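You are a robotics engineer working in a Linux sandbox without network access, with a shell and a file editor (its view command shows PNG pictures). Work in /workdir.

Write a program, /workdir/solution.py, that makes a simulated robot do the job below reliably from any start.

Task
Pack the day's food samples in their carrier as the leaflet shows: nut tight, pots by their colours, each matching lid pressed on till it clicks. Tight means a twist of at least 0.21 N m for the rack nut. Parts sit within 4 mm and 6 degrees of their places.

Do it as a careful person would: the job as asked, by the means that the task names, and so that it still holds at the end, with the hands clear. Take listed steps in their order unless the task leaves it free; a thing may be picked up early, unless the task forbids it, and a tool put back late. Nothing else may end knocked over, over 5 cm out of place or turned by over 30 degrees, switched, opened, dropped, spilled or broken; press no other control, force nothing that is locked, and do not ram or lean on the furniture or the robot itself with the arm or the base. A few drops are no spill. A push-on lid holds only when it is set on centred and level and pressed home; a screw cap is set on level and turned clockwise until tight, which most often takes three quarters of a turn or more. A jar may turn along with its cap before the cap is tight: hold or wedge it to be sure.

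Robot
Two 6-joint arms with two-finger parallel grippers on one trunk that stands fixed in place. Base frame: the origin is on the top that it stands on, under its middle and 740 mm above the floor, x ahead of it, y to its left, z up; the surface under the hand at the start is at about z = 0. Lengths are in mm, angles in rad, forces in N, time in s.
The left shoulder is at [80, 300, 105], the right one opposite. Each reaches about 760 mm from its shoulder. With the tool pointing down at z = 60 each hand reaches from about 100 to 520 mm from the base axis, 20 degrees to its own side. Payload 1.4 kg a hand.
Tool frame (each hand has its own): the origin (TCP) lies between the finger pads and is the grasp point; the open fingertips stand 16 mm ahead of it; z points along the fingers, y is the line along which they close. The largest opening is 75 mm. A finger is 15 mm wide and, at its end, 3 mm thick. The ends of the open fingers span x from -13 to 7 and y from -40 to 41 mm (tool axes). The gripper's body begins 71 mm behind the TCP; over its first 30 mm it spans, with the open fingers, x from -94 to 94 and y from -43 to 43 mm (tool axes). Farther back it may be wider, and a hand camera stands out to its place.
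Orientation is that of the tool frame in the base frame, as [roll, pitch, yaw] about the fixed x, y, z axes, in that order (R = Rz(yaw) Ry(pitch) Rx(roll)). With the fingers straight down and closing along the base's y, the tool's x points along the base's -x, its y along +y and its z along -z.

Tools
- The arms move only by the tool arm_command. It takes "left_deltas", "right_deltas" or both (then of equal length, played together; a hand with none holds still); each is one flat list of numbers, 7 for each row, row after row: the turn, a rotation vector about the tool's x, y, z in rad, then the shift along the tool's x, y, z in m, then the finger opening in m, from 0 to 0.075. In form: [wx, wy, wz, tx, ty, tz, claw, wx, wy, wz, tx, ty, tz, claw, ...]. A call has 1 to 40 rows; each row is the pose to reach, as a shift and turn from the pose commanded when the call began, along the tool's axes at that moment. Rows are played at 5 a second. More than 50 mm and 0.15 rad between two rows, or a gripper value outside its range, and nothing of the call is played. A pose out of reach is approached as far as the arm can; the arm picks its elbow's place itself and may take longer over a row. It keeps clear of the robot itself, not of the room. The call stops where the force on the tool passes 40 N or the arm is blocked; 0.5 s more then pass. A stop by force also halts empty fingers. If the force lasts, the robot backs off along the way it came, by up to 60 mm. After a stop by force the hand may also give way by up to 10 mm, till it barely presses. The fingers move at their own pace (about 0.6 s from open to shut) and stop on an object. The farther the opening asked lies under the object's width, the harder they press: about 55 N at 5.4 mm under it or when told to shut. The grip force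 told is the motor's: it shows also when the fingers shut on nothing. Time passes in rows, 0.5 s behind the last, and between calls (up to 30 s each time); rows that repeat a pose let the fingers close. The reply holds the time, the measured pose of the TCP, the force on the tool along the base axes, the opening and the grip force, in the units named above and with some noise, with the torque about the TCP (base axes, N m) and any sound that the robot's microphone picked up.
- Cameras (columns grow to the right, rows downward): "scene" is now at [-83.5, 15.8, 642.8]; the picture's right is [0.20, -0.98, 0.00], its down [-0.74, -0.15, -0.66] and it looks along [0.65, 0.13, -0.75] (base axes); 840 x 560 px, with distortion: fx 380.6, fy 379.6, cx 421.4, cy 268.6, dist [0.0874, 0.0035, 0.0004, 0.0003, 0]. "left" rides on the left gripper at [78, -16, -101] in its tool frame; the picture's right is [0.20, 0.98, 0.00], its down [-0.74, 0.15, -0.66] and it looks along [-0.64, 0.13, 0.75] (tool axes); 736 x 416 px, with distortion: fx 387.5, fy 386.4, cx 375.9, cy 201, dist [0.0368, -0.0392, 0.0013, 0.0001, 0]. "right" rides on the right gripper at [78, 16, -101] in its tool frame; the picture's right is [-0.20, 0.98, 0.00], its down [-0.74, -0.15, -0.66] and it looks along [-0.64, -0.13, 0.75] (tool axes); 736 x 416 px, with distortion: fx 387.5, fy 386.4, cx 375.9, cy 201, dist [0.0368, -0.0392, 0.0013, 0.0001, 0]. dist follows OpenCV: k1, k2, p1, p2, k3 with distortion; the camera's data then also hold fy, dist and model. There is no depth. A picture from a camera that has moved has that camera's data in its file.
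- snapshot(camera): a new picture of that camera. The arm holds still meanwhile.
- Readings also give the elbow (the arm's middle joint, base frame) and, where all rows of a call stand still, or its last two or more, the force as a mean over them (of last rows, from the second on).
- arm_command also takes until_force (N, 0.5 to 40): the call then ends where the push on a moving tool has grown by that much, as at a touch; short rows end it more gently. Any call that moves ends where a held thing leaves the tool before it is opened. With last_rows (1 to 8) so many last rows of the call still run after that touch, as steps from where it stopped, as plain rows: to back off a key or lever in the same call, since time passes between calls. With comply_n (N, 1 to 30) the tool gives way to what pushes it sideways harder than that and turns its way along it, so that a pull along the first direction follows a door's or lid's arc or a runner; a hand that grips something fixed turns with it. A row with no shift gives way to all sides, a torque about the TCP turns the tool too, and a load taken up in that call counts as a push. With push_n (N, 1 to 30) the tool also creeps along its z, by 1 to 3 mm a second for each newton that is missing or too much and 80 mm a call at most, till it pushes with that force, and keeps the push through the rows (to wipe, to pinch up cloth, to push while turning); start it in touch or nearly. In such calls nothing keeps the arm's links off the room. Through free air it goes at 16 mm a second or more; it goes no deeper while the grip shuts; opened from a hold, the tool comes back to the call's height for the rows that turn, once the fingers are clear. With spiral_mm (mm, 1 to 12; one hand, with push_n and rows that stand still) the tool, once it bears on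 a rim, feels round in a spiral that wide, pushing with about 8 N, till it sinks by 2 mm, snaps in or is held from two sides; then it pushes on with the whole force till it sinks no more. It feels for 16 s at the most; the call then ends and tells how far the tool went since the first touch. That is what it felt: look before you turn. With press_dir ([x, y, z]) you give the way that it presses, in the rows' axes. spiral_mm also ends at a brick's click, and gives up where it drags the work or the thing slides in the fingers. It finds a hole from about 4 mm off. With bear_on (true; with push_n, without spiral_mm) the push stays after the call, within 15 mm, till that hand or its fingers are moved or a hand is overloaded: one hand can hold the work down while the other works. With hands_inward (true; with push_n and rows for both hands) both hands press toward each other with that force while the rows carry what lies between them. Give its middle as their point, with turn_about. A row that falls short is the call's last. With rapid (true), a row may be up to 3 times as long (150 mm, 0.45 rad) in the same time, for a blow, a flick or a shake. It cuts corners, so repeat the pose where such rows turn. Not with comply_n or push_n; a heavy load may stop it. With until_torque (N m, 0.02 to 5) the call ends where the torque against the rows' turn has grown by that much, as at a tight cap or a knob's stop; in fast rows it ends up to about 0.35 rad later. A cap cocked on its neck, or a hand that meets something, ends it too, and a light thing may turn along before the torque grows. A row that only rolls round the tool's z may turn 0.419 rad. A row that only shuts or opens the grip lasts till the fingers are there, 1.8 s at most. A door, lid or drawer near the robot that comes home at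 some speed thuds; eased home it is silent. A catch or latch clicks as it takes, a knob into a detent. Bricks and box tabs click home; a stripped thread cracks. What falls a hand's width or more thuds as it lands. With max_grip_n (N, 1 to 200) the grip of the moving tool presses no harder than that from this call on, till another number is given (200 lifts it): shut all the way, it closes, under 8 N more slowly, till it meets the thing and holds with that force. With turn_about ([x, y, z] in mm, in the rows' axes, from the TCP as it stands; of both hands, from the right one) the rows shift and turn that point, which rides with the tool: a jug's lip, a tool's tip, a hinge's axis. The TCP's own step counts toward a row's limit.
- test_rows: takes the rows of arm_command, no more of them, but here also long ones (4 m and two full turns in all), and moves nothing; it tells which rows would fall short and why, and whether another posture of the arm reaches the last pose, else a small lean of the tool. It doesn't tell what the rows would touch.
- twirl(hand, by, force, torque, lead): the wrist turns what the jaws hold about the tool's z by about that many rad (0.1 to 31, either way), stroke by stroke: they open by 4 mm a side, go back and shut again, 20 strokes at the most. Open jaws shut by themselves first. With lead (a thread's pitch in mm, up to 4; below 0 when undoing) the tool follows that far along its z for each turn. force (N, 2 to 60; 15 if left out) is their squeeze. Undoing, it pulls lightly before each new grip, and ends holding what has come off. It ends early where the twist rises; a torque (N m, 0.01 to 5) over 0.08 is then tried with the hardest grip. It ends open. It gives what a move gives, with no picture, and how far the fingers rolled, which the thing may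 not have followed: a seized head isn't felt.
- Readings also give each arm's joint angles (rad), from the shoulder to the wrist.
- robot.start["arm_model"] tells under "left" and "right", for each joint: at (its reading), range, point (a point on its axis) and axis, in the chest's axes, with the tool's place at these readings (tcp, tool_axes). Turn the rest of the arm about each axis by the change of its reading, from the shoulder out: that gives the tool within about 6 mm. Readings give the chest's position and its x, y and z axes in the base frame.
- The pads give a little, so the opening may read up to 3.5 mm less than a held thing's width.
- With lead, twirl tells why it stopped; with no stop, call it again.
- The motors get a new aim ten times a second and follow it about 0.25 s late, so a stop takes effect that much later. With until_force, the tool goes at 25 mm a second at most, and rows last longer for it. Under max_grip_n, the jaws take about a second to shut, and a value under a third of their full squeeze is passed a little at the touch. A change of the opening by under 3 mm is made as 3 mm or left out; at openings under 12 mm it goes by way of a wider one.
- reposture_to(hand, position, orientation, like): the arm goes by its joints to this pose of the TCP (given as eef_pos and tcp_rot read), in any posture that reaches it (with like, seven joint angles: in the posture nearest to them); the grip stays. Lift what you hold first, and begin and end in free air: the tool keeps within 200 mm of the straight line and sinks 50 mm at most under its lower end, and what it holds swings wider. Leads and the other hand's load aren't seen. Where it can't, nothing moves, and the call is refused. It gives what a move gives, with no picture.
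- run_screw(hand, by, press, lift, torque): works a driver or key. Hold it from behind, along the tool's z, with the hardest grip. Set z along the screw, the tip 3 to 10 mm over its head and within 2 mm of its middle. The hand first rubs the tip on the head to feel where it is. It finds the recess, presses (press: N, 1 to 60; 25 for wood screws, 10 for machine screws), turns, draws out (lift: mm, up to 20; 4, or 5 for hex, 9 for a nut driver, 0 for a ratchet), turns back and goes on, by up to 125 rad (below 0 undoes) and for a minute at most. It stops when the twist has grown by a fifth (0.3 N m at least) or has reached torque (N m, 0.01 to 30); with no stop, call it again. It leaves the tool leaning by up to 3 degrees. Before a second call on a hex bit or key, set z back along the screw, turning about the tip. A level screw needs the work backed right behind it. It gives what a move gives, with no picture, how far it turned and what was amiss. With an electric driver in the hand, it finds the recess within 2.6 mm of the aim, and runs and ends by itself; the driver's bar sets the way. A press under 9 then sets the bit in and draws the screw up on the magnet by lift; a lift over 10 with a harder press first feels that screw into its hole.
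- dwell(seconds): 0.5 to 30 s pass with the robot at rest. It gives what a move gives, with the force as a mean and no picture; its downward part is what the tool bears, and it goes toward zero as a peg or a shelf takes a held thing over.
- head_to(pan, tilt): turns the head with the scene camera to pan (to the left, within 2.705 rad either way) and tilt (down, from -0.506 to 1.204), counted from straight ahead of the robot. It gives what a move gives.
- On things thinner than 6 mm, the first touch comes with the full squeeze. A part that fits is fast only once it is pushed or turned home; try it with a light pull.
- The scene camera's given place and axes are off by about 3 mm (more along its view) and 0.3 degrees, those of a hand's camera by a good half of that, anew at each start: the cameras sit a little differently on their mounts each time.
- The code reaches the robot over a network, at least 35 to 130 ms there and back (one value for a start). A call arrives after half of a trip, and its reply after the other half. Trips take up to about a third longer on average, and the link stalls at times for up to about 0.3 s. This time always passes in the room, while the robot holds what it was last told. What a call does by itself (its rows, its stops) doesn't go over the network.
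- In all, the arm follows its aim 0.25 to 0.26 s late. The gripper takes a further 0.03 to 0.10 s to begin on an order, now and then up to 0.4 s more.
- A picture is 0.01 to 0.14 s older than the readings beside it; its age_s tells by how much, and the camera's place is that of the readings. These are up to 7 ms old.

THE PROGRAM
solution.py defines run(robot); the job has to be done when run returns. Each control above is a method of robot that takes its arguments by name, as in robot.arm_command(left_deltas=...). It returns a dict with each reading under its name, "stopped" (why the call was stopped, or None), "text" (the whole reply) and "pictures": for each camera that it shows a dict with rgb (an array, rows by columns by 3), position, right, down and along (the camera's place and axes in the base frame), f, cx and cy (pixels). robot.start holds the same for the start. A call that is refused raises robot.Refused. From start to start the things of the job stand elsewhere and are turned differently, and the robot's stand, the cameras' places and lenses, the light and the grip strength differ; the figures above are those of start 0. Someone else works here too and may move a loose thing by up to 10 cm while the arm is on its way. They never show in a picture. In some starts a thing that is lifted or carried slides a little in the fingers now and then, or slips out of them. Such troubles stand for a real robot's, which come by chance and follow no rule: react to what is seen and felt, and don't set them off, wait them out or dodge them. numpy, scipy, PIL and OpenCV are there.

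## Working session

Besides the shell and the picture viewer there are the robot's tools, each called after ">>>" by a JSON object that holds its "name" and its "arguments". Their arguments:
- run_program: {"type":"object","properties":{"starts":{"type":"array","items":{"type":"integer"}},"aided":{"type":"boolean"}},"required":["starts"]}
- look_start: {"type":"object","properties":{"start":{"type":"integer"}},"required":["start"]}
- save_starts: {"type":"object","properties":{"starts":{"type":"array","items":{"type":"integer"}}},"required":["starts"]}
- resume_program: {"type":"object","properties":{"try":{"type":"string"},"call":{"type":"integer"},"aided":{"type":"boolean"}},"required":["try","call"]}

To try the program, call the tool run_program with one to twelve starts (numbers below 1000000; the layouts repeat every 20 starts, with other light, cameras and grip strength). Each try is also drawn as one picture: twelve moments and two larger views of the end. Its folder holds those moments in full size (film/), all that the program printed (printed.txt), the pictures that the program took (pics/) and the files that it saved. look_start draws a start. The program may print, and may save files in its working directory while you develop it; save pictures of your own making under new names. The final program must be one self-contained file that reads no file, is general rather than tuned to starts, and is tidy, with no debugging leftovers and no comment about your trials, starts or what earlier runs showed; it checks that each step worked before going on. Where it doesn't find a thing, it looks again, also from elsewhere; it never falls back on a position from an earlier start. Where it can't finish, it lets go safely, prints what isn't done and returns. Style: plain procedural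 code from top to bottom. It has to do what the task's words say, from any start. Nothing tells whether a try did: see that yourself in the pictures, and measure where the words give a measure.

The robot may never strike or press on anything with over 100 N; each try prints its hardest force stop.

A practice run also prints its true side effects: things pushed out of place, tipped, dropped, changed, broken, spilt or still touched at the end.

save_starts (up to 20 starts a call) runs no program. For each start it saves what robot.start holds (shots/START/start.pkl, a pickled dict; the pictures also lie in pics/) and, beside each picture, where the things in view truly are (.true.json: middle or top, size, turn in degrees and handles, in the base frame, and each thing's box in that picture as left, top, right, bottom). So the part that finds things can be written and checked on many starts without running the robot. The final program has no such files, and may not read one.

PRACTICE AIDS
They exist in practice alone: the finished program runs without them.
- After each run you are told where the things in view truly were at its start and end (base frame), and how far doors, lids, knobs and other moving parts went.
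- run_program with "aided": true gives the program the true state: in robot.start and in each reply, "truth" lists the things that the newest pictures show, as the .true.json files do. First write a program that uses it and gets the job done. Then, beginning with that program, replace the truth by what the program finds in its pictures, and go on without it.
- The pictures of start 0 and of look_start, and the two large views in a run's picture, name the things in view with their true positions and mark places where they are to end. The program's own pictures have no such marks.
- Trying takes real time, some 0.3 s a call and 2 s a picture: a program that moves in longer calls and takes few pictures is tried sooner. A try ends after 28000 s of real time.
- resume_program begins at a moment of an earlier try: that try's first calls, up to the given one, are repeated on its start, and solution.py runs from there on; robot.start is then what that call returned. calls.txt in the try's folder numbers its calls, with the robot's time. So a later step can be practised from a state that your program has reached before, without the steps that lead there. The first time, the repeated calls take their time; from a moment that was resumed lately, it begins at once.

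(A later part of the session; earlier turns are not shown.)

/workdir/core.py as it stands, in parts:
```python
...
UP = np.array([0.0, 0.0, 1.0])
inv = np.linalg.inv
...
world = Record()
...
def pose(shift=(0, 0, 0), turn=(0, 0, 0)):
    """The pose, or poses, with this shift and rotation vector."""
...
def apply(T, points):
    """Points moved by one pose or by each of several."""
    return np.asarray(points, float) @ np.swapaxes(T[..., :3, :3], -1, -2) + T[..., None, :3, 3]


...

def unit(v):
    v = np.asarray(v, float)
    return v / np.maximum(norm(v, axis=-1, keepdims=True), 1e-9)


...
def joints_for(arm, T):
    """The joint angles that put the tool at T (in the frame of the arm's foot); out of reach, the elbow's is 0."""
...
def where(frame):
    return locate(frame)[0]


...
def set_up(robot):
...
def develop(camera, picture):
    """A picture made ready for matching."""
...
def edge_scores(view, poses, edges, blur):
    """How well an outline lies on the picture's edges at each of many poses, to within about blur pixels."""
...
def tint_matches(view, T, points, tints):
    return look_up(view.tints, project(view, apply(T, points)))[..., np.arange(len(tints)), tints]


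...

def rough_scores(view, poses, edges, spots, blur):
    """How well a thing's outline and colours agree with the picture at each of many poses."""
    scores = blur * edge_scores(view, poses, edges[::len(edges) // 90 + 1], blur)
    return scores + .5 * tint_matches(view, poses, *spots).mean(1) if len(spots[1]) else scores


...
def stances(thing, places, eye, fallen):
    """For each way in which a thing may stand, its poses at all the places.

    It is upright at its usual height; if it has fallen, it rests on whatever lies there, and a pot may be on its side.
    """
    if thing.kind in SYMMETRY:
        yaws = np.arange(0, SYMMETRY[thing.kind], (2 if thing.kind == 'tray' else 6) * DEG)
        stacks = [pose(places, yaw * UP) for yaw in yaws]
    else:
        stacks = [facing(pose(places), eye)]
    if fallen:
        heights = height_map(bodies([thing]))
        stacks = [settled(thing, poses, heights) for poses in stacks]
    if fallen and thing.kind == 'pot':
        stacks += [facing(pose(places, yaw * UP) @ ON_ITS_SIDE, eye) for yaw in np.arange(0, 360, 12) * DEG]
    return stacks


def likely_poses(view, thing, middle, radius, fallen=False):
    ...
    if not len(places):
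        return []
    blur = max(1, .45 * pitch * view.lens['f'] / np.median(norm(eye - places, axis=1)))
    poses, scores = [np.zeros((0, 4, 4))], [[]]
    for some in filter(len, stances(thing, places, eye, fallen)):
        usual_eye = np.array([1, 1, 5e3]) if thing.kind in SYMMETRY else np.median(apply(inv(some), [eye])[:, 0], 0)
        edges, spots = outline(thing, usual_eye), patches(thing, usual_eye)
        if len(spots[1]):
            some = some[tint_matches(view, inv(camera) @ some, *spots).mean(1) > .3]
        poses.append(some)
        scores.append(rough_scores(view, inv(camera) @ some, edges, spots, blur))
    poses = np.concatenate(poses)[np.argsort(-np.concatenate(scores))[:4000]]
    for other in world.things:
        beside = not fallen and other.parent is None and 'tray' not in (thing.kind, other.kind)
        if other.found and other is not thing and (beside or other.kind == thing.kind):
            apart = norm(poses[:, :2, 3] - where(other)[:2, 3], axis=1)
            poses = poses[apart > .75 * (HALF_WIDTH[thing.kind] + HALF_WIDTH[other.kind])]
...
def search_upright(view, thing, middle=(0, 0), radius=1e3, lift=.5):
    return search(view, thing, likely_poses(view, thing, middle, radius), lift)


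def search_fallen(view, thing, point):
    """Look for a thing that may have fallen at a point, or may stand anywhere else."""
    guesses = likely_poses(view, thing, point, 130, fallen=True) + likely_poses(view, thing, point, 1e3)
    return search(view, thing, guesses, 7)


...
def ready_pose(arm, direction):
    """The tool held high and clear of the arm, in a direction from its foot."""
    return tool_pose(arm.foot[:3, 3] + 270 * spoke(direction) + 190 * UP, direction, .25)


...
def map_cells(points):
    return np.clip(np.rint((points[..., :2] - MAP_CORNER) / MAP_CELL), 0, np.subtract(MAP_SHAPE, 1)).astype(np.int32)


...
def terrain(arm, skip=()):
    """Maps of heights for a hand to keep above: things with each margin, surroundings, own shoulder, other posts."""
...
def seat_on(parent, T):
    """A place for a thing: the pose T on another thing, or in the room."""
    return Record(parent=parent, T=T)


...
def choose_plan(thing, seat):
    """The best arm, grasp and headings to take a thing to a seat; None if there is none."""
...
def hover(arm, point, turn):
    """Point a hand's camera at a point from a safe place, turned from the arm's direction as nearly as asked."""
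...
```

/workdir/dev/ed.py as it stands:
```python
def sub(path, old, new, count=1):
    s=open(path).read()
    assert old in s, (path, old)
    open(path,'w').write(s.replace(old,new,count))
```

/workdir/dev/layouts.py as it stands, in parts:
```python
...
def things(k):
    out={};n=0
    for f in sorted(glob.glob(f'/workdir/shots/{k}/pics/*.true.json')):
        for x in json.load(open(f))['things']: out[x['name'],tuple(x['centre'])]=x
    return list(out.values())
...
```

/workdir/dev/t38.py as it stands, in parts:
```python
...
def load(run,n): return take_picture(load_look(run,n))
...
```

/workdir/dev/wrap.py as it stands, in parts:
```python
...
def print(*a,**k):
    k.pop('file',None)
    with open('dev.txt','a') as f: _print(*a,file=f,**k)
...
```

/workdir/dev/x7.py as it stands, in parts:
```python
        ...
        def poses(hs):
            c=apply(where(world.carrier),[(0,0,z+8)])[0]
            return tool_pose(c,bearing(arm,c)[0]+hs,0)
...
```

View /workdir/runs/056_start2011/film.png

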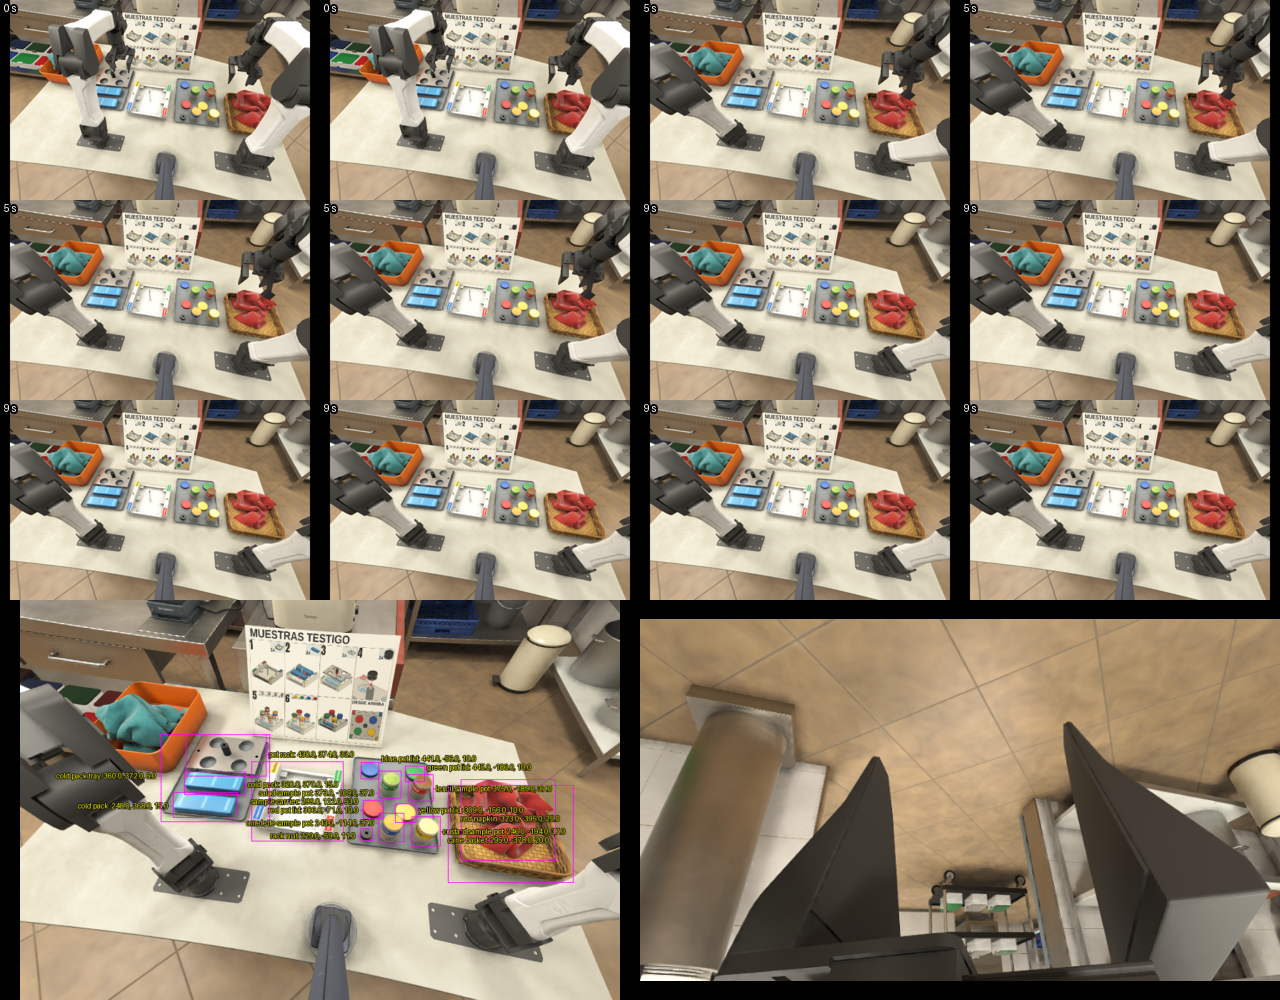

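```bash
cd /workdir; sed -n 960,1400p core.py
```

```text
def raised(T, height):
    return pose(np.multiply.outer(height, UP)) @ T


def readings_for(arm, T):
    """The joint readings at which the tool truly is at T, or at each of several poses; as joints_for, out of reach."""
    true = joints_for(arm, inv(where(arm.parent)) @ T)
    errors = error_terms(arm, true.reshape(-1, 6)[-1], arm.play) @ arm.errors
    return np.where(true[..., 2:3] > 0, true - errors, true)


def slack(arm, q):
    """The least distance of the joints from their limits; negative where they can't take these angles."""
    return np.minimum(q - arm.limits[:, 0], arm.limits[:, 1] - q).min(-1)


def within_reach(arm, poses):
    """Tool poses tipped outward as little as the joints need, and by how much; inf where no tipping helps."""
    tips = np.arange(0, 41, 2) * DEG
    axes = unit(np.cross(poses[:, :3, 3] - arm.foot[:3, 3], UP))
    tipped = pose(poses[:, None, :3, 3], axes[:, None] * tips[:, None])
    tipped[..., :3, :3] = tipped[..., :3, :3] @ poses[:, None, :3, :3]
    fits = slack(arm, readings_for(arm, tipped)) > .05
    first = fits.argmax(1)
    return tipped[np.arange(len(poses)), first], np.where(fits.any(1), tips[first], np.inf)


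def joint_path(arm, poses):
    poses, tips = within_reach(arm, poses)
    if np.isinf(tips).any():
        raise Setback('out of reach')
    return readings_for(arm, poses)


def order(control, **arguments):
    """Call one of the robot's moving controls and take in its readings."""
    try:
        reply = control(**arguments)
    except world.robot.Refused as refusal:
        raise Setback(f'the robot refused: {refusal}') from None
    for arm in world.arms:
        note_joints(arm, joints_for(arm, inv(arm.foot) @ read_pose(reply, arm.name)))
        arm.width = reply[arm.name + '_width']
    world.snaps += 'snap' in str(reply.get('heard'))
    return reply


def in_steps(arm, q, waypoints, mm, rad):
    """Joint angles from q through the waypoints, so close that the tool moves at most mm and rad between two."""
    rows = []
    for goal in waypoints:
        tools = chain(arm, np.linspace(q, goal, 4))[6]
        steps = twist_of(inv(tools[:-1]) @ tools[1:])
        count = 3 * max(norm(steps[:, :3], axis=1).max() / mm, norm(steps[:, 3:], axis=1).max() / rad)
        rows += list(np.linspace(q, goal, int(count) + 2)[1:])
        q = goal
    return rows


def rows_for(arm, commands):
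    """Joint commands as the robot takes them: rows of the tool's turn and shift from its commanded pose."""
    rows = twist_of(inv(chain(arm, arm.command)[6]) @ chain(arm, commands)[6])
    rows = np.c_[rows[:, 3:], rows[:, :3] / 1e3, np.full(len(rows), arm.opening / 1e3)]
    return {arm.name + '_deltas': rows.ravel().tolist()}


def play(arm, commands, **options):
    """Play joint commands as rows of the tool's pose.  After a stop, the commanded pose is known only roughly."""
    commands = in_steps(arm, arm.command, np.clip(commands, *(arm.limits + (.005, -.005)).T), 47, .14)
    while True:
        some, commands = commands[:40], commands[40:]
        reply = order(world.robot.arm_command, **rows_for(arm, some), **options)
        arm.command = some[-1]
        if reply['stopped'] or 'out of reach' in reply['text']:
            arm.command, arm.tracked = arm.q.copy(), False
            raise Setback(reply['stopped'] or 'the arm fell short')
        if not commands:
            return reply


def take_command(arm, q):
    """Set the commanded pose outright, in free air, so that it is known again."""
    T = arm.foot @ chain(arm, q)[6]
    order(world.robot.reposture_to, hand=arm.name, position=T[:3, 3].tolist(),
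          orientation=Rotation.from_matrix(T[:3, :3]).as_euler('xyz').tolist())
    arm.command, arm.tracked = q.copy(), True


def drive(arm, waypoints):
    """Go through joint waypoints, a row each at least, leading each joint by as much as friction makes it trail."""
    commands, way, anchor = [], np.zeros(6), arm.q
    for row in in_steps(arm, arm.q, waypoints, 35, .11):
        moves = np.abs(row - anchor) > 2.5e-3
        way, anchor = np.where(moves, np.sign(row - anchor), way), np.where(moves, row, anchor)
        commands.append(row + arm.trim + way * LAGS)
    arm.play = np.where(way == 0, arm.play, way)
    return play(arm, commands + [commands[-1]] * 2 + [waypoints[-1] + arm.trim])


def shift_up(arm, height):
    """Go straight up, or down."""
    drive(arm, joint_path(arm, raised(where(arm), np.linspace(0, height, int(abs(height) / 10) + 2)[1:])))


def come_down(arm, T, clear, last):
    """Lower the tool steadily to the height last over T, from a run-up over the height where all is still clear.

    Small steps make the joints stick and jump, but such a descent comes out the same each time.
    """
    now, top = where(arm), clear + RUN_UP
    rise = raised(now, np.arange(10, T[2, 3] + top - now[2, 3], 10))
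    heights = np.r_[top, np.linspace(top, last, int((top - last) / 4) + 2)]
    path = joint_path(arm, np.concatenate([rise, raised(T, heights)]))
    path[len(rise):] += np.clip((heights - top) / (.8 * RUN_UP) + 1, 0, 1)[:, None] * SIDESTEP
    drive(arm, path)
    return path[-1]


def free_lag(arm, T):
    """How far above its aim friction alone may leave the tool; that grows with the reach."""
    return 4 + max(bearing(arm, T[:3, 3])[1] - 370, 0) / 12


def rehearse(arm, aim, clear, last, tolerance, check):
    """Come down in free air and look, till the tool gets to where aim() wants it; learn from each miss."""
    for gain, room in ((1, 10), (.8, 4), (.6, 4), (.5, 4), (.5, 4)):
        goal = come_down(arm, aim(), clear, last)
        lag = where(arm)[:3, 3] - raised(aim(), last)[:3, 3]
        if max(lag[2], norm(lag[:2])) > free_lag(arm, aim()) + room:
            raise Setback('something is in the way')
        arm.trim = np.clip(arm.trim + gain * np.clip(goal - arm.q, -.02, .02), -.03, .03)
        check()
        miss = where(arm)[:3, 3] - raised(aim(), last)[:3, 3]
        if norm(miss * (1, 1, .4)) < tolerance:
            return
    if norm(miss * (1, 1, .4)) > tolerance + 2.5:
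        raise Setback('the hand keeps missing its aim')


def press(arm, q, point, force):
    """From the joint angles q, press a point of the tool straight down, by bending each joint as far as that takes."""
    twists = joint_twists(where(arm.parent) @ chain(arm, q))
    bends = -force * 1e-3 * (twists[2] + np.cross(twists[3:].T, point)[:, 2]) / STIFFNESS
    return play(arm, [(arm.command + q + arm.trim + bends) / 2] + [q + arm.trim + bends] * 3)


def set_fingers(arm, opening, squeeze=200):
    arm.opening = opening
    play(arm, [arm.command] * 4, max_grip_n=squeeze)


# --------------------------------------------------------------------------------------- planning

# How each kind is held.  tips: the fingertips' least height over its foot; pad: how far behind them it is gripped;
# slide: how far it can slide down in the fingers; entry: how high over its seat it may first touch;
# give: by how many degrees it may be tipped there; sway: and on the way.
HOLDS = {
    'pack': Record(width=50.0, top=22, tips=8.5, pad=7.5, slide=9, opening=68, squeeze=50, entry=40, give=8, sway=30),
    'rack': Record(width=21.8, top=41, tips=9.5, pad=14.5, slide=26, opening=46, squeeze=60, entry=55, give=0, sway=20),
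    'nut': Record(width=26.9, top=14, tips=2.0, pad=6.0, slide=8, opening=42, squeeze=40, entry=7, give=0, sway=30),
    'pot': Record(width=45.5, top=66, tips=35.5, pad=14.5, slide=26, opening=62, squeeze=25, entry=23, give=4, sway=15),
    'lid': Record(width=50.1, top=12, tips=1.5, pad=5.5, slide=6, opening=64, squeeze=30, entry=7, give=0, sway=30),
}
# The table as a map of heights: its corner, the size of a cell, the margins kept round things and what each costs.
MAP_CORNER, MAP_CELL, MAP_SHAPE = np.array([-200, -760]), 2, (480, 760)
MARGINS, MARGIN_COSTS = (2, 5, 8, 12), np.array([10, 3, 1, .3])
GOOD_COST, HOPELESS_COST = 6, 45
# Points of the right hand that the robot keeps this far from that arm's shoulder.
BULGES = np.array([(75, 20, -77), (82, 13, -106), (20, 0, -45), (-2, 49, -45), (-2, -49, -45), (-78, 49, -52),
                   (-78, -49, -52)])
SHOULDER_GAP = 61
# Farther from its foot than this, an arm is too soft to press well.
PRESSING_REACH = 500


def map_cells(points):
    return np.clip(np.rint((points[..., :2] - MAP_CORNER) / MAP_CELL), 0, np.subtract(MAP_SHAPE, 1)).astype(np.int32)


def paint(heights, corners, height):
    cv2.fillConvexPoly(heights, cv2.convexHull(np.ascontiguousarray(map_cells(corners)[:, ::-1])), float(height))


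def height_map(some_bodies):
    heights = np.zeros(MAP_SHAPE, np.float32)
    parts = [apply(T, part.corners) for T, solids in some_bodies for part in solids]
    for corners in sorted(parts, key=lambda corners: corners[:, 2].max()):
        paint(heights, corners, corners[:, 2].max())
    return heights


def map_surroundings(skip=()):
    """Heights to keep above outside the job's own things: baskets beside them, the leaflet behind them."""
    corners = np.vstack([apply(T, part.corners) for T, solids in bodies(skip) for part in solids])
    outside = np.ones(MAP_SHAPE, np.uint8)
    paint(outside, np.vstack([corners] + [arm.foot[:3, 3] for arm in world.arms]), 0)
    beside = np.clip(4 * (MAP_CELL * cv2.distanceTransform(outside, cv2.DIST_L2, 3) - 12), 0, 105)
    behind = 6 * (MAP_CORNER[0] + MAP_CELL * np.arange(MAP_SHAPE[0]) - corners[:, 0].max() - 15)
    return np.float32(np.maximum(beside, behind[:, None]))


def other_arm(arm):
    return world.right if arm is world.left else world.left


def nearest_arm(point):
    return min(world.arms, key=lambda arm: bearing(arm, point)[1])


def terrain(arm, skip=()):
    """Maps of heights for a hand to keep above: things with each margin, surroundings, own shoulder, other posts."""
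    things = height_map(bodies(skip))
    shoulder = height_map([(arm.foot, [drum(74, 0, 125), drum(56, 0, 165)])])
    posts = height_map([(np.eye(4), [drum(55, 0, 700)]), (other_arm(arm).foot, [drum(110, 0, 450)])])
    sizes = [2 * round(margin / MAP_CELL) + 1 for margin in MARGINS]
    disks = [cv2.getStructuringElement(cv2.MORPH_ELLIPSE, (size, size)) for size in sizes]
    maps = [cv2.dilate(things, disk) + .3 * margin for disk, margin in zip(disks, MARGINS)]
    return np.dstack(maps + [world.surroundings, shoulder, posts])


def hand_points(openings, thing=None, T=None):
    """Points all over the hand at each of the openings, and over a thing that it holds at T, in the tool's frame."""
    finger = np.vstack([FINGER_SKIN + (0, opening / 2, 0) for opening in openings])
    load = [apply(T, skin(SOLIDS[thing.kind]))] if thing else []
    return np.vstack([finger, finger * (1, -1, 1), HAND_SKIN[HAND_SKIN[:, 2] > -136]] + load)


def intrusion(maps, poses, points):
    """How far points, at each of several poses, reach down into each map."""
    points = apply(poses, points)
    cells = map_cells(points)
    depths = (maps[cells[..., 0], cells[..., 1]] - np.float32(points[..., 2:])).max(1)
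    return Record(things=depths[:, :-3], around=depths[:, -3], room=depths[:, :-2].max(1), shoulder=depths[:, -2],
                  posts=depths[:, -1])


def shoulder_room(arm, poses):
    """How much nearer to the arm's own shoulder the robot would let the hand come at each pose."""
    links = chain(arm, readings_for(arm, poses))
    gaps = apply(links[6], BULGES * (1, -arm.side, 1)) - links[1][:, None, :3, 3]
    return np.hypot(norm(gaps[..., :2], axis=-1), np.maximum(gaps[..., 2], 0)).min(1) - SHOULDER_GAP


def arc(arm, start, goal, tuck):
    """Tool poses from start to goal round the arm's foot, drawn in by tuck, turning the way that the wrist can."""
    (a0, r0), (a1, r1) = bearing(arm, start[:3, 3]), bearing(arm, goal[:3, 3])
    turn = a1 - a0 + wrap(heading_of(goal) - a1) - wrap(heading_of(start) - a0)
    rest = twist_of(inv(start) @ pose(turn=-turn * UP) @ goal)[3:]
    count = (abs(a1 - a0) * max(r0, r1) + abs(r1 - r0) + 2 * abs(tuck)) / 20 + (abs(turn) + norm(rest)) / .15
    share = np.linspace(0, 1, int(count) + 2)
    eased = (1 - np.cos(np.pi * share)) / 2
    reach = np.maximum(r0 + share * (r1 - r0) - tuck * np.sin(np.pi * share), min(r0, r1, 200))
    poses = pose(turn=np.outer(eased * turn, UP)) @ pose_of((0, 0, 0), start[:3, :3]) @ pose(turn=np.outer(eased, rest))
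    poses[:, :3, 3] = arm.foot[:3, 3] + reach[:, None] * spoke(a0 + eased * (a1 - a0))
    poses[:, 2, 3] = start[2, 3] + share * (goal[2, 3] - start[2, 3])
    return poses


def route(arm, start, goal, points, maps, hold=None):
    """The tool's way from start to goal: straight up, across above all that is near, straight down.

    Where the joints allow it, the way is high enough even for a thing that slides down in the fingers.
    """
    ways, full_gap = [], hold.slide + 8 if hold else 14
    for tuck, gap in itertools.product((0, 45, 90, -60), {14, full_gap}):
        across = level = arc(arm, start, goal, tuck)
        for _ in range(3):
            depths = intrusion(maps, across, points)
            heights = across[:, 2, 3] + np.maximum(depths.room + gap, 0)
            heights = np.minimum(np.maximum.accumulate(np.r_[heights[1:], 0]).clip(heights[0]),
                                 np.maximum.accumulate(np.r_[0, heights[:-1]][::-1])[::-1].clip(heights[-1]))
            across, tips = within_reach(arm, raised(level, heights - level[:, 2, 3]))
        up, down = (np.arange(0, height - end[2, 3], 12) for height, end in ((heights[0], start), (heights[-1], goal)))
        poses = np.concatenate([raised(start, up[1:]), across, raised(goal, down[::-1])])
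        steady = not hold or tips.max() <= hold.sway * DEG
        cost = 3 * tips.max() + 2 * (not steady) + heights.max() / 100 + abs(tuck) / 200 + (full_gap - gap) / 15
        cost += np.sum(depths.posts > 0) + np.sum(depths.shoulder > 0) / 3 + np.sum(shoulder_room(arm, across) < 8)
        ways.append(Record(poses=poses, steady=steady, cost=cost))
    return min(ways, key=lambda way: way.cost)


def travel(arm, goal):
    """Take the hand, and what it holds, to a pose or as near to it as the joints allow."""
    points = hand_points([max(arm.opening, arm.width)], arm.held, arm.held and arm.held.T)
    goal = within_reach(arm, goal[None])[0][0]
    way = route(arm, where(arm), goal, points, terrain(arm, [arm.held]), arm.held and HOLDS[arm.held.kind])
    drive(arm, joint_path(arm, way.poses))
    if not arm.tracked:
        take_command(arm, arm.command)


def lies(thing):
    return bool(tilt_of(where(thing)) > 60 * DEG)


def grasps(thing):
    """The ways to hold a thing, as poses of the tool in its frame, each with its cost; the best come first.

    Low things may also be taken near their top, for where the tray's rim leaves no room beside them.
    A pot on its side is taken aslant from its mouth, so that the hand can stand it up.
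    """
    hold = HOLDS[thing.kind]
    if lies(thing):
        return [(tool_pose((0, 0, 53), 0, lean * DEG) @ pose((0, 0, pad - FINGERTIP)), (13 - pad) / 5)
                for pad in (13, 7) for lean in (52, 62, -45, -55, 90, -90, 110, -110)]
    shifts = np.arange(-54, 55, 6) if thing.kind == 'pack' else [0]
    headings = np.arange(0, 180, 15) * DEG if thing.kind == 'rack' else [0]
    lifts = (0, 6) if hold.tips < 6 else [0]
    ways = []
    for lean, shift, heading, lift in itertools.product(np.arange(-30, 41, 5) * DEG, shifts, headings, lifts):
        tips, pad = hold.tips + lift + 5.4 * abs(np.sin(lean)), hold.pad - lift / 2
        grasp = tool_pose((shift, 0, tips + pad * np.cos(lean)), heading, lean) @ pose((0, 0, pad - FINGERTIP))
        cost = 3 * abs(lean) + abs(shift) / 60 + max(abs(shift) - 36, 0) / 8
        ways.append((grasp, cost + lift / 4 + max(6.5 - hold.top + tips, 0) ** 2 / 2))
    return sorted(ways, key=lambda way: way[1])


def seat_on(parent, T):
    """A place for a thing: the pose T on another thing, or in the room."""
    return Record(parent=parent, T=T)


def place_of(seat):
    return where(seat.parent) @ seat.T


def on_pot(seat):
    return seat.parent is not None and seat.parent.kind == 'pot'


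def turned(thing, place, grasp):
    """The tool's poses that hold a thing at a place, turned every way in which the thing is the same."""
    first = 0 if thing.kind in SYMMETRY else np.arctan2(place[2, 1], place[2, 0])
    turns = first + np.arange(0, 2 * np.pi - .01, SYMMETRY.get(thing.kind, 15 * DEG))
    return place @ pose(turn=np.outer(turns, UP)) @ grasp


def tool_for(thing, place, grasp, planned):
    """Of all those ways, the pose that comes nearest to a planned one."""
    change = inv(place) @ planned @ inv(grasp)
    turn = np.arctan2(change[1, 0] - change[0, 1], change[0, 0] + change[1, 1])
    if thing.kind in SYMMETRY:
        turn -= wrap(turn, SYMMETRY[thing.kind])
    return place @ pose(turn=turn * UP) @ grasp


def pose_costs(arm, poses, clear, give, points, maps):
    """How poorly each tool pose suits the joints and the room, from the height clear down; failures tell, too."""
    tips = [within_reach(arm, raised(poses, height))[1] for height in (0, clear, clear + RUN_UP)]
    q = readings_for(arm, raised(poses, clear))
    costs = np.where(tips[1] > give * DEG, np.inf, 30 * tips[0] + 15 * tips[1] + 8 * tips[2])
    costs += 6 * np.clip(.2 - slack(arm, q), 0, .2) + .3 * np.abs(q[:, 5])
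    costs += max(bearing(arm, poses[0, :3, 3])[1] - 440, 0) / 60 + 15 * np.abs(poses[:, 2, 1])
    costs += np.maximum(14 - shoulder_room(arm, poses), 0) ** 3 / 100
    for failed in world.failures:
        costs += 3 * np.exp(-np.sum((twist_of(inv(failed) @ poses) / spread(20, 20)) ** 2, 1))
    some = np.isfinite(costs)
    depths = intrusion(maps, poses[some], points)
    costs[some] += (depths.things > 0) @ MARGIN_COSTS
    costs[some] += (3, .06, 1) @ np.maximum([depths.things[:, 0], depths.around, depths.posts], 0)
    return costs


def choose_plan(thing, seat):
    """The best arm, grasp and headings to take a thing to a seat; None if there is none."""
    hold, give, plans = HOLDS[thing.kind], 4 if lies(thing) else 12, []
    maps = {arm.name: terrain(arm, [thing]) for arm in world.arms}
    for (grasp, cost), arm, opening in itertools.product(grasps(thing), world.arms, (hold.opening, hold.width + 7)):
        cost += .25 * (hold.opening - opening)
        if on_pot(seat):
            cost += max(bearing(arm, place_of(seat)[:3, 3])[1] - PRESSING_REACH, 0) / 6
        limit = min([plan.cost + 1 for plan in plans] + [HOPELESS_COST]) - cost
        if limit < 0 or bearing(arm, where(thing)[:3, 3])[1] > 620:
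            continue
        points = hand_points(np.arange(opening, hold.width, -6))
        picks, puts = turned(thing, where(thing), grasp), turned(thing, place_of(seat), grasp)
        pick_costs = pose_costs(arm, picks, hold.top - hold.tips + 6, give, points, maps[arm.name])
        if pick_costs.min() > limit:
            continue
        put_costs = pose_costs(arm, puts, hold.entry + 5, hold.give, points, maps[arm.name])
        for pick, put in itertools.product(np.argsort(pick_costs)[:2], np.argsort(put_costs)[:2]):
            if pick_costs[pick] + put_costs[put] < limit:
                plans.append(Record(thing=thing, arm=arm, grasp=grasp, opening=opening, seat=seat, pick=picks[pick],
                                    put=puts[put], cost=cost + pick_costs[pick] + put_costs[put]))
    for plan in sorted(plans, key=lambda plan: plan.cost)[:20]:
        points = hand_points([hold.width], thing, inv(plan.grasp))
        if route(plan.arm, plan.pick, raised(plan.put, hold.entry + 5), points, maps[plan.arm.name], hold).steady:
            return plan
    return None


# ---------------------------------------------------------------------------------------- finding

def park(arm):
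    """Swing an arm aside, out of the head's view and the other arm's way."""
    goal = ready_pose(arm, arm.side)
    if norm(where(arm)[:3, 3] - goal[:3, 3]) > 60:
        travel(arm, goal)


def hover(arm, point, turn):
    """Point a hand's camera at a point from a safe place, turned from the arm's direction as nearly as asked."""
    direction, distance = bearing(arm, point)
    backs, turns, drops = np.reshape(np.meshgrid(np.arange(10, 281, 30), np.arange(-7, 8) * .3, (0, 40)), (3, -1))
    headings = direction + turn + turns
    leans = np.maximum(backs - 100, 0) / 300 + max(distance - 400, 0) / 500
    places = (*point[:2], 170) - np.outer(drops, UP) - backs[:, None] * spoke(headings)
    goals, tips = within_reach(arm, tool_pose(places, headings, leans))
    depths = intrusion(terrain(arm, [arm.held]), goals, hand_points([arm.opening]))
    costs = np.max([depths.room + 10, depths.shoulder + 10, depths.posts, 20 - shoulder_room(arm, goals)], 0).clip(0)
    sight = unit(apply(inv(goals @ arm.mount), [point])[:, 0])
    costs += 100 * np.maximum(np.abs(sight[:, 1]) - .28, 0) + 10 * tips
    costs += 5 * np.abs(turns) + np.abs(backs - 100) / 40 + drops / 10
    costs += np.maximum(180 - norm(places[:, :2] - arm.foot[:2, 3], axis=1), 0) / 8
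    if costs.min() < 60:
        travel(arm, goals[costs.argmin()])


def look_at(arm, point, turn):
    hover(arm, point, turn)
    return look(arm.camera)


def take_stock(view, things):
    """Give up on those things that a picture shows not to be where they were taken to be, and look for them in it."""
    for thing in things:
        thing.found &= view.shows.get(thing.name) is not False
    for thing in things:
        if not thing.found:
            search_upright(view, thing)


def steady_look(camera, moved):
    """Look with a hand's camera while the head sees nothing move; else a move would be put down to the arm's errors."""
    while len(moved) < 5:
        view, moves = take_picture(camera), keep_track(world.scene)
        if not moves:
            return take_in(view)
        moved += moves
```

```bash
cd /workdir; sed -n 1400,1530p core.py; cat dev/t42.py | head -70; cat runs/056_start2011/pics/006_scene.json; free -m; nproc; ulimit -a | head -20; ls -la --time-style=full-iso runs/056_start2011 runs/056_start2011/pics runs/056_start2010
```

```text
        moved += moves
    raise Setback('the cameras disagree')


def survey():
    """Raise the hands, find all things from the head, and learn each arm's errors from a few views of them."""
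    for arm in world.arms:
        take_command(arm, joints_for(arm, inv(arm.foot) @ ready_pose(arm, 0.0)))
        drive(arm, [arm.command + (arm.side, 0, 0, 0, 0, 0)])
    for _ in range(2):
        view = look(world.scene)
        take_stock(view, world.things[:-1])
        if all(thing.found for thing in world.things[:-1]):
            break
    groups = ([world.rack, *world.packs], [*world.pots.values(), *world.lids.values(), world.nut], [world.carrier])
    seen = [where(thing)[:3, 3] for thing in world.things if thing.found]
    if not seen:
        raise Setback('the parts are not in sight')
    middles = [np.mean([where(thing)[:3, 3] for thing in group if thing.found] or seen, 0) for group in groups]
    search_upright(view, world.tray, middles[1], 70)
    world.surroundings, moved = map_surroundings(), []
    for arm in world.arms:
        own = np.argmin([bearing(arm, middle)[1] for middle in middles[:2]])
        for number, turn in ((2, 0), (own, .6), (own, -.6), (2, .6), (2, -.6)):
            hover(arm, middles[number], turn)
            view = steady_look(arm.camera, moved)
            if number == own:
                take_stock(view, groups[own])
        park(arm)
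    for thing in world.things[:-1]:
        if not thing.found:
            find(thing)
    if not world.tray.found:
        search_upright(look(world.scene), world.tray, middles[1], 70)
    world.surroundings = map_surroundings()


def get_bearings(robot):
    """Set up and survey, from scratch again if that goes wrong."""
    for _ in range(3):
        set_up(robot)
        try:
            return survey()
        except Setback as setback:
            print(setback)
    raise Setback('the work place cannot be made out')


def look_closely(point, turn):
    arm = nearest_arm(point)
    park(other_arm(arm))
    return look_at(arm, point, turn)


def is_there(thing):
    """Whether a thing's place is known.  A new place is checked from close by; outside the work area it has to show."""
    answers = [look_closely(where(thing)[:3, 3], turn).shows[thing.name]
               for turn in (.5, -.5) if thing.found and not thing.sure]
    place = where(thing)[:2, 3]
    if answers and not thing.sure and (False in answers or world.surroundings[tuple(map_cells(place))] > 0):
        thing.not_at.append(place)
        thing.found = False
    return thing.found


def find(thing):
    """Look for a thing that has been lost: from the head, and then all over the table with the hands' cameras."""
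    for arm in world.arms:
        park(arm)
    last = where(thing)[:3, 3]
    if search_fallen(look(world.scene), thing, last) and is_there(thing):
        return
    points = [np.array([x, y, 0.0]) for x in (190, 380) for y in (-300, -100, 100, 300)]
    if last[0] > 90:
        points.append(last)
    points.sort(key=lambda point: norm(point - last))
    for point, turn in itertools.product(points, (.4, -.4)):
        if search_fallen(look_closely(point, turn), thing, last) and is_there(thing):
            return
    thing.not_at, thing.T = [], pose(last)
    raise Setback(f'the {thing.name} is nowhere to be seen')


def lose(thing, why):
    """Give up on where a thing is, so that it is looked for anew."""
    attach(thing, None)
    thing.found = False
    raise Setback(why)


def is_missed(view, thing):
    """Whether a picture misses a thing at its place, going by the thing and by all that stands on it."""
    answers = [view.shows.get(other.name) for other in world.things if stands_on(other, thing)]
    return not view.shows[thing.name] and answers.count(False) > answers.count(True)


def keep_track(camera, needed=None):
    """Take a picture, find again the loose things that it misses, and return those that have moved.

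    It is a setback if the needed thing is gone.
    """
    places = [(thing, where(thing)[:3, 3]) for thing in world.things[:-1]
              if thing.found and (thing.parent is None or thing is needed)]
    view = look(camera)
    for thing, place in places:
        if not is_missed(view, thing) or search_upright(view, thing, place, 130, 2.5):
            continue
        if thing is not world.carrier:  # the carrier is checked before each use anyway
            thing.sure = False
        if thing is needed:
            overview = look(world.scene)
            if thing is not world.carrier:
                thing.not_at.append(place[:2])
            elif overview.shows[thing.name]:
                continue
            if not search_upright(overview, thing, place, 130, 2.5):
                lose(thing, f'the {thing.name} has gone')
    return [thing for thing, place in places if norm(where(thing)[:3, 3] - place) > 12]


def see_where_it_stays(arm, thing):
    """Find a thing again that has just been let go, from other sides if need be."""
    if look(arm.camera).shows[thing.name]:
        return
    for turn in (0, .7, -.7):
        loosen(thing, spread(3, 4))
        if look_at(arm, where(thing)[:3, 3], turn).shows[thing.name]:
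            return
    lose(thing, f'the {thing.name} did not stay')


import pickle,sys,numpy as np
np.set_printoptions(precision=2,suppress=True,linewidth=200)
R=pickle.load(open(sys.argv[1],'rb'))
if len(sys.argv)>2:
  for cam in('scene','left','right'):
    o=sorted(R,key=lambda r:-r[1][cam][0]);print(cam,'burnt',[(r[0],round(r[1][cam][0],2)) for r in o[:12]])
    o=sorted(R,key=lambda r:sum(r[1][cam][1:]));print(cam,'dark',[(r[0],int(sum(r[1][cam][1:])/3)) for r in o[:8]])
rows=[x for r in R for x in r[2]]
for n in dict.fromkeys(x[1] for x in rows):
    xs=[x for x in rows if x[1]==n];vis=[x for x in xs if x[6]>.7]
    print(n.ljust(12),'n',len(vis),'right pct 0,2,10,50',np.percentile([x[4][0] for x in vis],[0,2,10,50]),'wrong max',np.percentile([x[5] for x in xs],[100,98,90]),'missed',[(x[0],round(float(x[4][0]),2)) for x in vis if not x[2]][:8],'WRONG',[(x[0],int(x[3])) for x in xs if x[2] and x[3]>12][:8])
H=[x for r in R for x in r[3]]
for n in dict.fromkeys(x[2] for x in H):
    xs=[x for x in H if x[2]==n];print('hand',n.ljust(12),len(xs),np.percentile([x[4] for x in xs],[0,2,10,50]),[(x[0],x[1][0],round(float(x[4]),2),round(float(x[5]),1)) for x in xs if not x[3]][:7])
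{"position": [-88.9, 11.0, 634.4], "right": [0.1525, -0.9883, 0.0], "down": [-0.811, -0.1251, -0.5716], "along": [0.5649, 0.0872, -0.8206], "f": 379.0, "cx": 421.4, "cy": 268.6, "fy": 378.0, "dist": [0.0874, 0.0035, 0.0004, 0.0003, 0], "model": "radial", "age_s": 0.026}               total        used        free      shared  buff/cache   available
Mem:            3984         378        3537          13         302        3606
Swap:              0           0           0
2
real-time non-blocking time  (microseconds, -R) unlimited
core file size              (blocks, -c) 0
data seg size               (kbytes, -d) unlimited
scheduling priority                 (-e) 0
file size                   (blocks, -f) unlimited
pending signals                     (-i) 15873
max locked memory           (kbytes, -l) 8192
max memory size             (kbytes, -m) unlimited
open files                          (-n) 20000
pipe size                (512 bytes, -p) 8
POSIX message queues         (bytes, -q) 819200
real-time priority                  (-r) 0
stack size                  (kbytes, -s) 8192
cpu time                   (seconds, -t) unlimited
max user processes                  (-u) 15873
virtual memory              (kbytes, -v) unlimited
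file locks                          (-x) unlimited
runs/056_start2010:
total 1672
drwxr-xr-x   4 agent agent    4096 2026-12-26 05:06:33.769279168 +0000 .
drwxr-xr-x 189 agent agent    4096 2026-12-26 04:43:57.933340057 +0000 ..
-rw-r--r--   1 agent agent   10955 1970-01-01 00:00:00.000000000 +0000 calls.txt
drwxr-xr-x   2 agent agent    4096 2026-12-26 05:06:33.697279171 +0000 film
-rw-r--r--   1 agent agent 1573794 1970-01-01 00:00:00.000000000 +0000 film.png
drwxr-xr-x   2 agent agent   12288 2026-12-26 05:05:56.194757960 +0000 pics
-rw-r--r--   1 agent agent      23 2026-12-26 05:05:56.749280830 +0000 printed.txt
-rw-r--r--   1 agent agent   91046 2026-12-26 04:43:29.215774390 +0000 solution.py

runs/056_start2011:
total 1228
drwxr-xr-x   4 agent agent    4096 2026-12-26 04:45:09.377336848 +0000 .
drwxr-xr-x 189 agent agent    4096 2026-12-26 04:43:57.933340057 +0000 ..
-rw-r--r--   1 agent agent      99 1970-01-01 00:00:00.000000000 +0000 calls.txt
drwxr-xr-x   2 agent agent    4096 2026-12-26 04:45:09.253336854 +0000 film
-rw-r--r--   1 agent agent 1140776 1970-01-01 00:00:00.000000000 +0000 film.png
drwxr-xr-x   2 agent agent    4096 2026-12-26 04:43:35.090594241 +0000 pics
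-rw-r--r--   1 agent agent       0 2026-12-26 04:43:29.739157595 +0000 printed.txt
-rw-r--r--   1 agent agent   91046 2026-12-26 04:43:29.372878492 +0000 solution.py

runs/056_start2011/pics:
total 2072
drwxr-xr-x 2 agent agent   4096 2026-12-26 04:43:35.090594241 +0000 .
drwxr-xr-x 4 agent agent   4096 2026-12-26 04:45:09.377336848 +0000 ..
-rw-r--r-- 1 agent agent    274 1970-01-01 00:00:00.000000000 +0000 000_left.json
-rw-r--r-- 1 agent agent 354806 1970-01-01 00:00:00.000000000 +0000 000_left.png
-rw-r--r-- 1 agent agent    275 1970-01-01 00:00:00.000000000 +0000 000_right.json
-rw-r--r-- 1 agent agent 378079 1970-01-01 00:00:00.000000000 +0000 000_right.png
-rw-r--r-- 1 agent agent    270 1970-01-01 00:00:00.000000000 +0000 000_scene.json
-rw-r--r-- 1 agent agent 670089 1970-01-01 00:00:00.000000000 +0000 000_scene.png
-rw-r--r-- 1 agent agent    270 1970-01-01 00:00:00.000000000 +0000 006_scene.json
-rw-r--r-- 1 agent agent 685993 1970-01-01 00:00:00.000000000 +0000 006_scene.png
```

>>> {"name": "save_starts", "arguments": {"starts": [2011]}}

```text
shots/2011: start.pkl, pics/000_scene.true.json, pics/000_right.true.json, pics/000_left.true.json
```

```bash
cd /workdir; cat > dev/t50.py <<'E'
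"""peak memory of the first search, and of a search for a fallen thing"""
import sys,json,pickle,time,resource,tracemalloc
sys.path.insert(0,'.')
import core
from core import *
from PIL import Image
rss=lambda:resource.getrusage(resource.RUSAGE_SELF).ru_maxrss//1024
print('imported',rss())
s=pickle.load(open('shots/2011/start.pkl','rb'));set_up(Record(start=s))
p=json.load(open('runs/056_start2011/pics/006_scene.json'));p['rgb']=np.array(Image.open('runs/056_start2011/pics/006_scene.png').convert('RGB'))
for arm in world.arms:
    arm.q=joints_for(arm, inv(arm.foot) @ ready_pose(arm, 0.0))+(arm.side,0,0,0,0,0)
tracemalloc.start()
def step(name,f):
    tracemalloc.reset_peak();t=time.process_time();r=f();c,pk=tracemalloc.get_traced_memory()
    print(name.ljust(24),'now',c>>20,'peak',pk>>20,'rss',rss(),'cpu %.1f'%(time.process_time()-t),r if isinstance(r,bool) else '');return r
v=step('develop',lambda:develop(world.scene,p))
for th in world.things[:-1]:
    step(th.name,lambda:search_upright(v,th));print('      ',where(th)[:3,3].round(2))
step('tray',lambda:search_upright(v,world.tray,np.array([330,-120]),70))
world.surroundings=step('surr',map_surroundings)
step('hover',lambda:terrain(world.left))
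pl=step('plan pack',lambda:choose_plan(world.packs[0],seat_on(world.carrier,pose((0,40,10)))))
pl=step('plan rack',lambda:choose_plan(world.rack,seat_on(world.carrier,pose((0,0,50)))))
pl=step('plan pot',lambda:choose_plan(world.pots['red'],seat_on(world.carrier,pose((46,40,32)))))
step('strokes',plan_strokes)
core.travel=lambda *a:None
step('hover',lambda:hover(world.left,np.array([300,200,0.]),0))
for th in (world.packs[0],world.rack,world.pots['red'],world.lids['red'],world.nut,world.carrier):
    step('fallen '+th.name,lambda:search_fallen(v,th,where(th)[:3,3]));print('      ',where(th)[:3,3].round(2))
print(len(v.maps))
E
python3 dev/t50.py | tee /tmp/mem_before.txt
```

```text
imported 81
develop                  now 19 peak 46 rss 140 cpu 0.2 
carrier                  now 73 peak 182 rss 284 cpu 3.6 True
       [3.0036e+02 1.2659e+02 1.0000e-02]
rack                     now 84 peak 203 rss 314 cpu 5.5 True
       [433.07 378.78  12.01]
cold pack 1              now 106 peak 182 rss 314 cpu 1.3 True
       [323.08 375.26   4.02]
cold pack 2              now 106 peak 160 rss 314 cpu 1.8 True
       [250.83 372.55   4.02]
red pot                  now 106 peak 494 rss 658 cpu 2.6 True
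       [ 376.03 -186.17    3.97]
blue pot                 now 106 peak 485 rss 658 cpu 2.3 True
       [ 242.98 -110.06    4.04]
green pot                now 106 peak 464 rss 658 cpu 2.3 True
       [ 373.63 -106.49    3.99]
yellow pot               now 106 peak 561 rss 729 cpu 3.2 True
       [ 245.77 -190.17    4.07]
red lid                  now 106 peak 184 rss 729 cpu 1.2 True
       [307.21 -67.88   4.02]
blue lid                 now 106 peak 184 rss 729 cpu 0.6 True
       [442.1  -53.28   4.  ]
green lid                now 106 peak 184 rss 729 cpu 1.1 True
       [ 447.21 -183.15    3.97]
yellow lid               now 106 peak 430 rss 729 cpu 1.7 True
       [ 310.72 -152.62    4.03]
nut                      now 106 peak 158 rss 729 cpu 0.7 True
       [230.35 -55.22   3.98]
tray                     now 106 peak 114 rss 729 cpu 1.2 True
surr                     now 107 peak 112 rss 729 cpu 0.0 
hover                    now 117 peak 127 rss 729 cpu 0.0 
plan pack                now 107 peak 142 rss 729 cpu 7.7 
plan rack                now 107 peak 138 rss 729 cpu 3.7 
plan pot                 now 107 peak 141 rss 729 cpu 1.6 
strokes                  now 107 peak 127 rss 729 cpu 0.4 
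hover                    now 107 peak 199 rss 729 cpu 0.2 
fallen cold pack 1       now 107 peak 163 rss 729 cpu 4.0 True
       [325.41 375.74   2.35]
fallen rack              now 107 peak 232 rss 729 cpu 16.9 True
       [438.19 380.8    7.01]
fallen red pot           now 107 peak 499 rss 729 cpu 4.1 True
       [ 383.47 -188.64   -1.8 ]
fallen red lid           now 107 peak 186 rss 729 cpu 1.5 True
       [307.69 -68.     4.59]
fallen nut               now 107 peak 160 rss 729 cpu 1.3 True
       [232.11 -56.07   0.4 ]
fallen carrier           now 107 peak 216 rss 729 cpu 31.4 True
       [3.0140e+02 1.2553e+02 2.0000e-01]
24
```

```bash
cd /workdir; cat dev/ed.py; cat > /tmp/e.py <<'E'
import sys; sys.path.insert(0,'dev')
from ed import sub
sub('src/d_vision.py','''def rough_scores(view, poses, edges, spots, blur):
    """How well a thing's outline and colours agree with the picture at each of many poses."""
    scores = blur * edge_scores(view, poses, edges[::len(edges) // 90 + 1], blur)
    return scores + .5 * tint_matches(view, poses, *spots).mean(1) if len(spots[1]) else scores
''','''def tint_scores(view, poses, spots):
    return np.concatenate([tint_matches(view, some, *spots).mean(1) for some in batches(poses, 3000)])


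def rough_scores(view, poses, edges, spots, blur):
    """How well a thing's outline and colours agree with the picture at each of many poses."""
    edges = edges[::len(edges) // 90 + 1]
    scores = blur * np.concatenate([edge_scores(view, some, edges, blur) for some in batches(poses, 600)])
    return scores + .5 * tint_scores(view, poses, spots) if len(spots[1]) else scores
''')
sub('src/d_vision.py',"some = some[tint_matches(view, inv(camera) @ some, *spots).mean(1) > .3]","some = some[tint_scores(view, inv(camera) @ some, spots) > .3]")
sub('src/d_vision.py','''        stacks = [pose(places, yaw * UP) for yaw in yaws]
''','''        stacks = (pose(places, yaw * UP) for yaw in yaws)
''')
sub('src/a_head.py','''def unit(v):''','''def batches(poses, size):
    """Many poses in parts of at most this size, so that working on them takes little memory."""
    return np.array_split(poses, len(poses) // size + 1)


def unit(v):''')
sub('src/f_plan.py','''    points = apply(poses, points)
    cells = map_cells(points)
    depths = (maps[cells[..., 0], cells[..., 1]] - np.float32(points[..., 2:])).max(1)
    return Record(''','''    depths = []
    for some in batches(poses, 40):
        placed = apply(some, points)
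        cells = map_cells(placed)
        depths.append((maps[cells[..., 0], cells[..., 1]] - np.float32(placed[..., 2:])).max(1))
    depths = np.concatenate(depths)
    return Record(''')
E
python3 /tmp/e.py && dev/build.sh && python3 /tmp/unused.py && awk 'length>120' core.py; python3 dev/t50.py > /tmp/mem_after.txt; cat /tmp/mem_after.txt | grep -v '^  '; diff <(grep '^  ' /tmp/mem_before.txt) <(grep '^  ' /tmp/mem_after.txt) && echo identical poses
```

```text
def sub(path, old, new, count=1):
    s=open(path).read()
    assert old in s, (path, old)
    open(path,'w').write(s.replace(old,new,count))
unused top []
dups []
imported 81
develop                  now 19 peak 46 rss 140 cpu 0.2 
carrier                  now 73 peak 101 rss 210 cpu 4.5 True
rack                     now 84 peak 165 rss 273 cpu 4.0 True
cold pack 1              now 106 peak 143 rss 273 cpu 1.4 True
cold pack 2              now 106 peak 114 rss 273 cpu 1.3 True
red pot                  now 106 peak 130 rss 273 cpu 1.9 True
blue pot                 now 106 peak 130 rss 273 cpu 1.9 True
green pot                now 106 peak 130 rss 273 cpu 1.4 True
yellow pot               now 106 peak 132 rss 273 cpu 1.4 True
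red lid                  now 106 peak 130 rss 273 cpu 0.8 True
blue lid                 now 106 peak 130 rss 273 cpu 0.5 True
green lid                now 106 peak 130 rss 273 cpu 0.7 True
yellow lid               now 106 peak 130 rss 273 cpu 1.0 True
nut                      now 106 peak 130 rss 273 cpu 0.7 True
tray                     now 106 peak 114 rss 273 cpu 1.4 True
surr                     now 107 peak 112 rss 273 cpu 0.0 
hover                    now 117 peak 127 rss 273 cpu 0.1 
plan pack                now 107 peak 139 rss 273 cpu 8.2 
plan rack                now 107 peak 138 rss 273 cpu 3.8 
plan pot                 now 107 peak 139 rss 273 cpu 1.4 
strokes                  now 107 peak 127 rss 273 cpu 0.4 
hover                    now 107 peak 128 rss 273 cpu 0.1 
fallen cold pack 1       now 107 peak 122 rss 273 cpu 3.6 True
fallen rack              now 107 peak 194 rss 295 cpu 13.4 True
fallen red pot           now 107 peak 141 rss 295 cpu 3.2 True
fallen red lid           now 107 peak 135 rss 295 cpu 1.6 True
fallen nut               now 107 peak 132 rss 295 cpu 1.4 True
fallen carrier           now 107 peak 182 rss 299 cpu 35.3 True
24
identical poses
```

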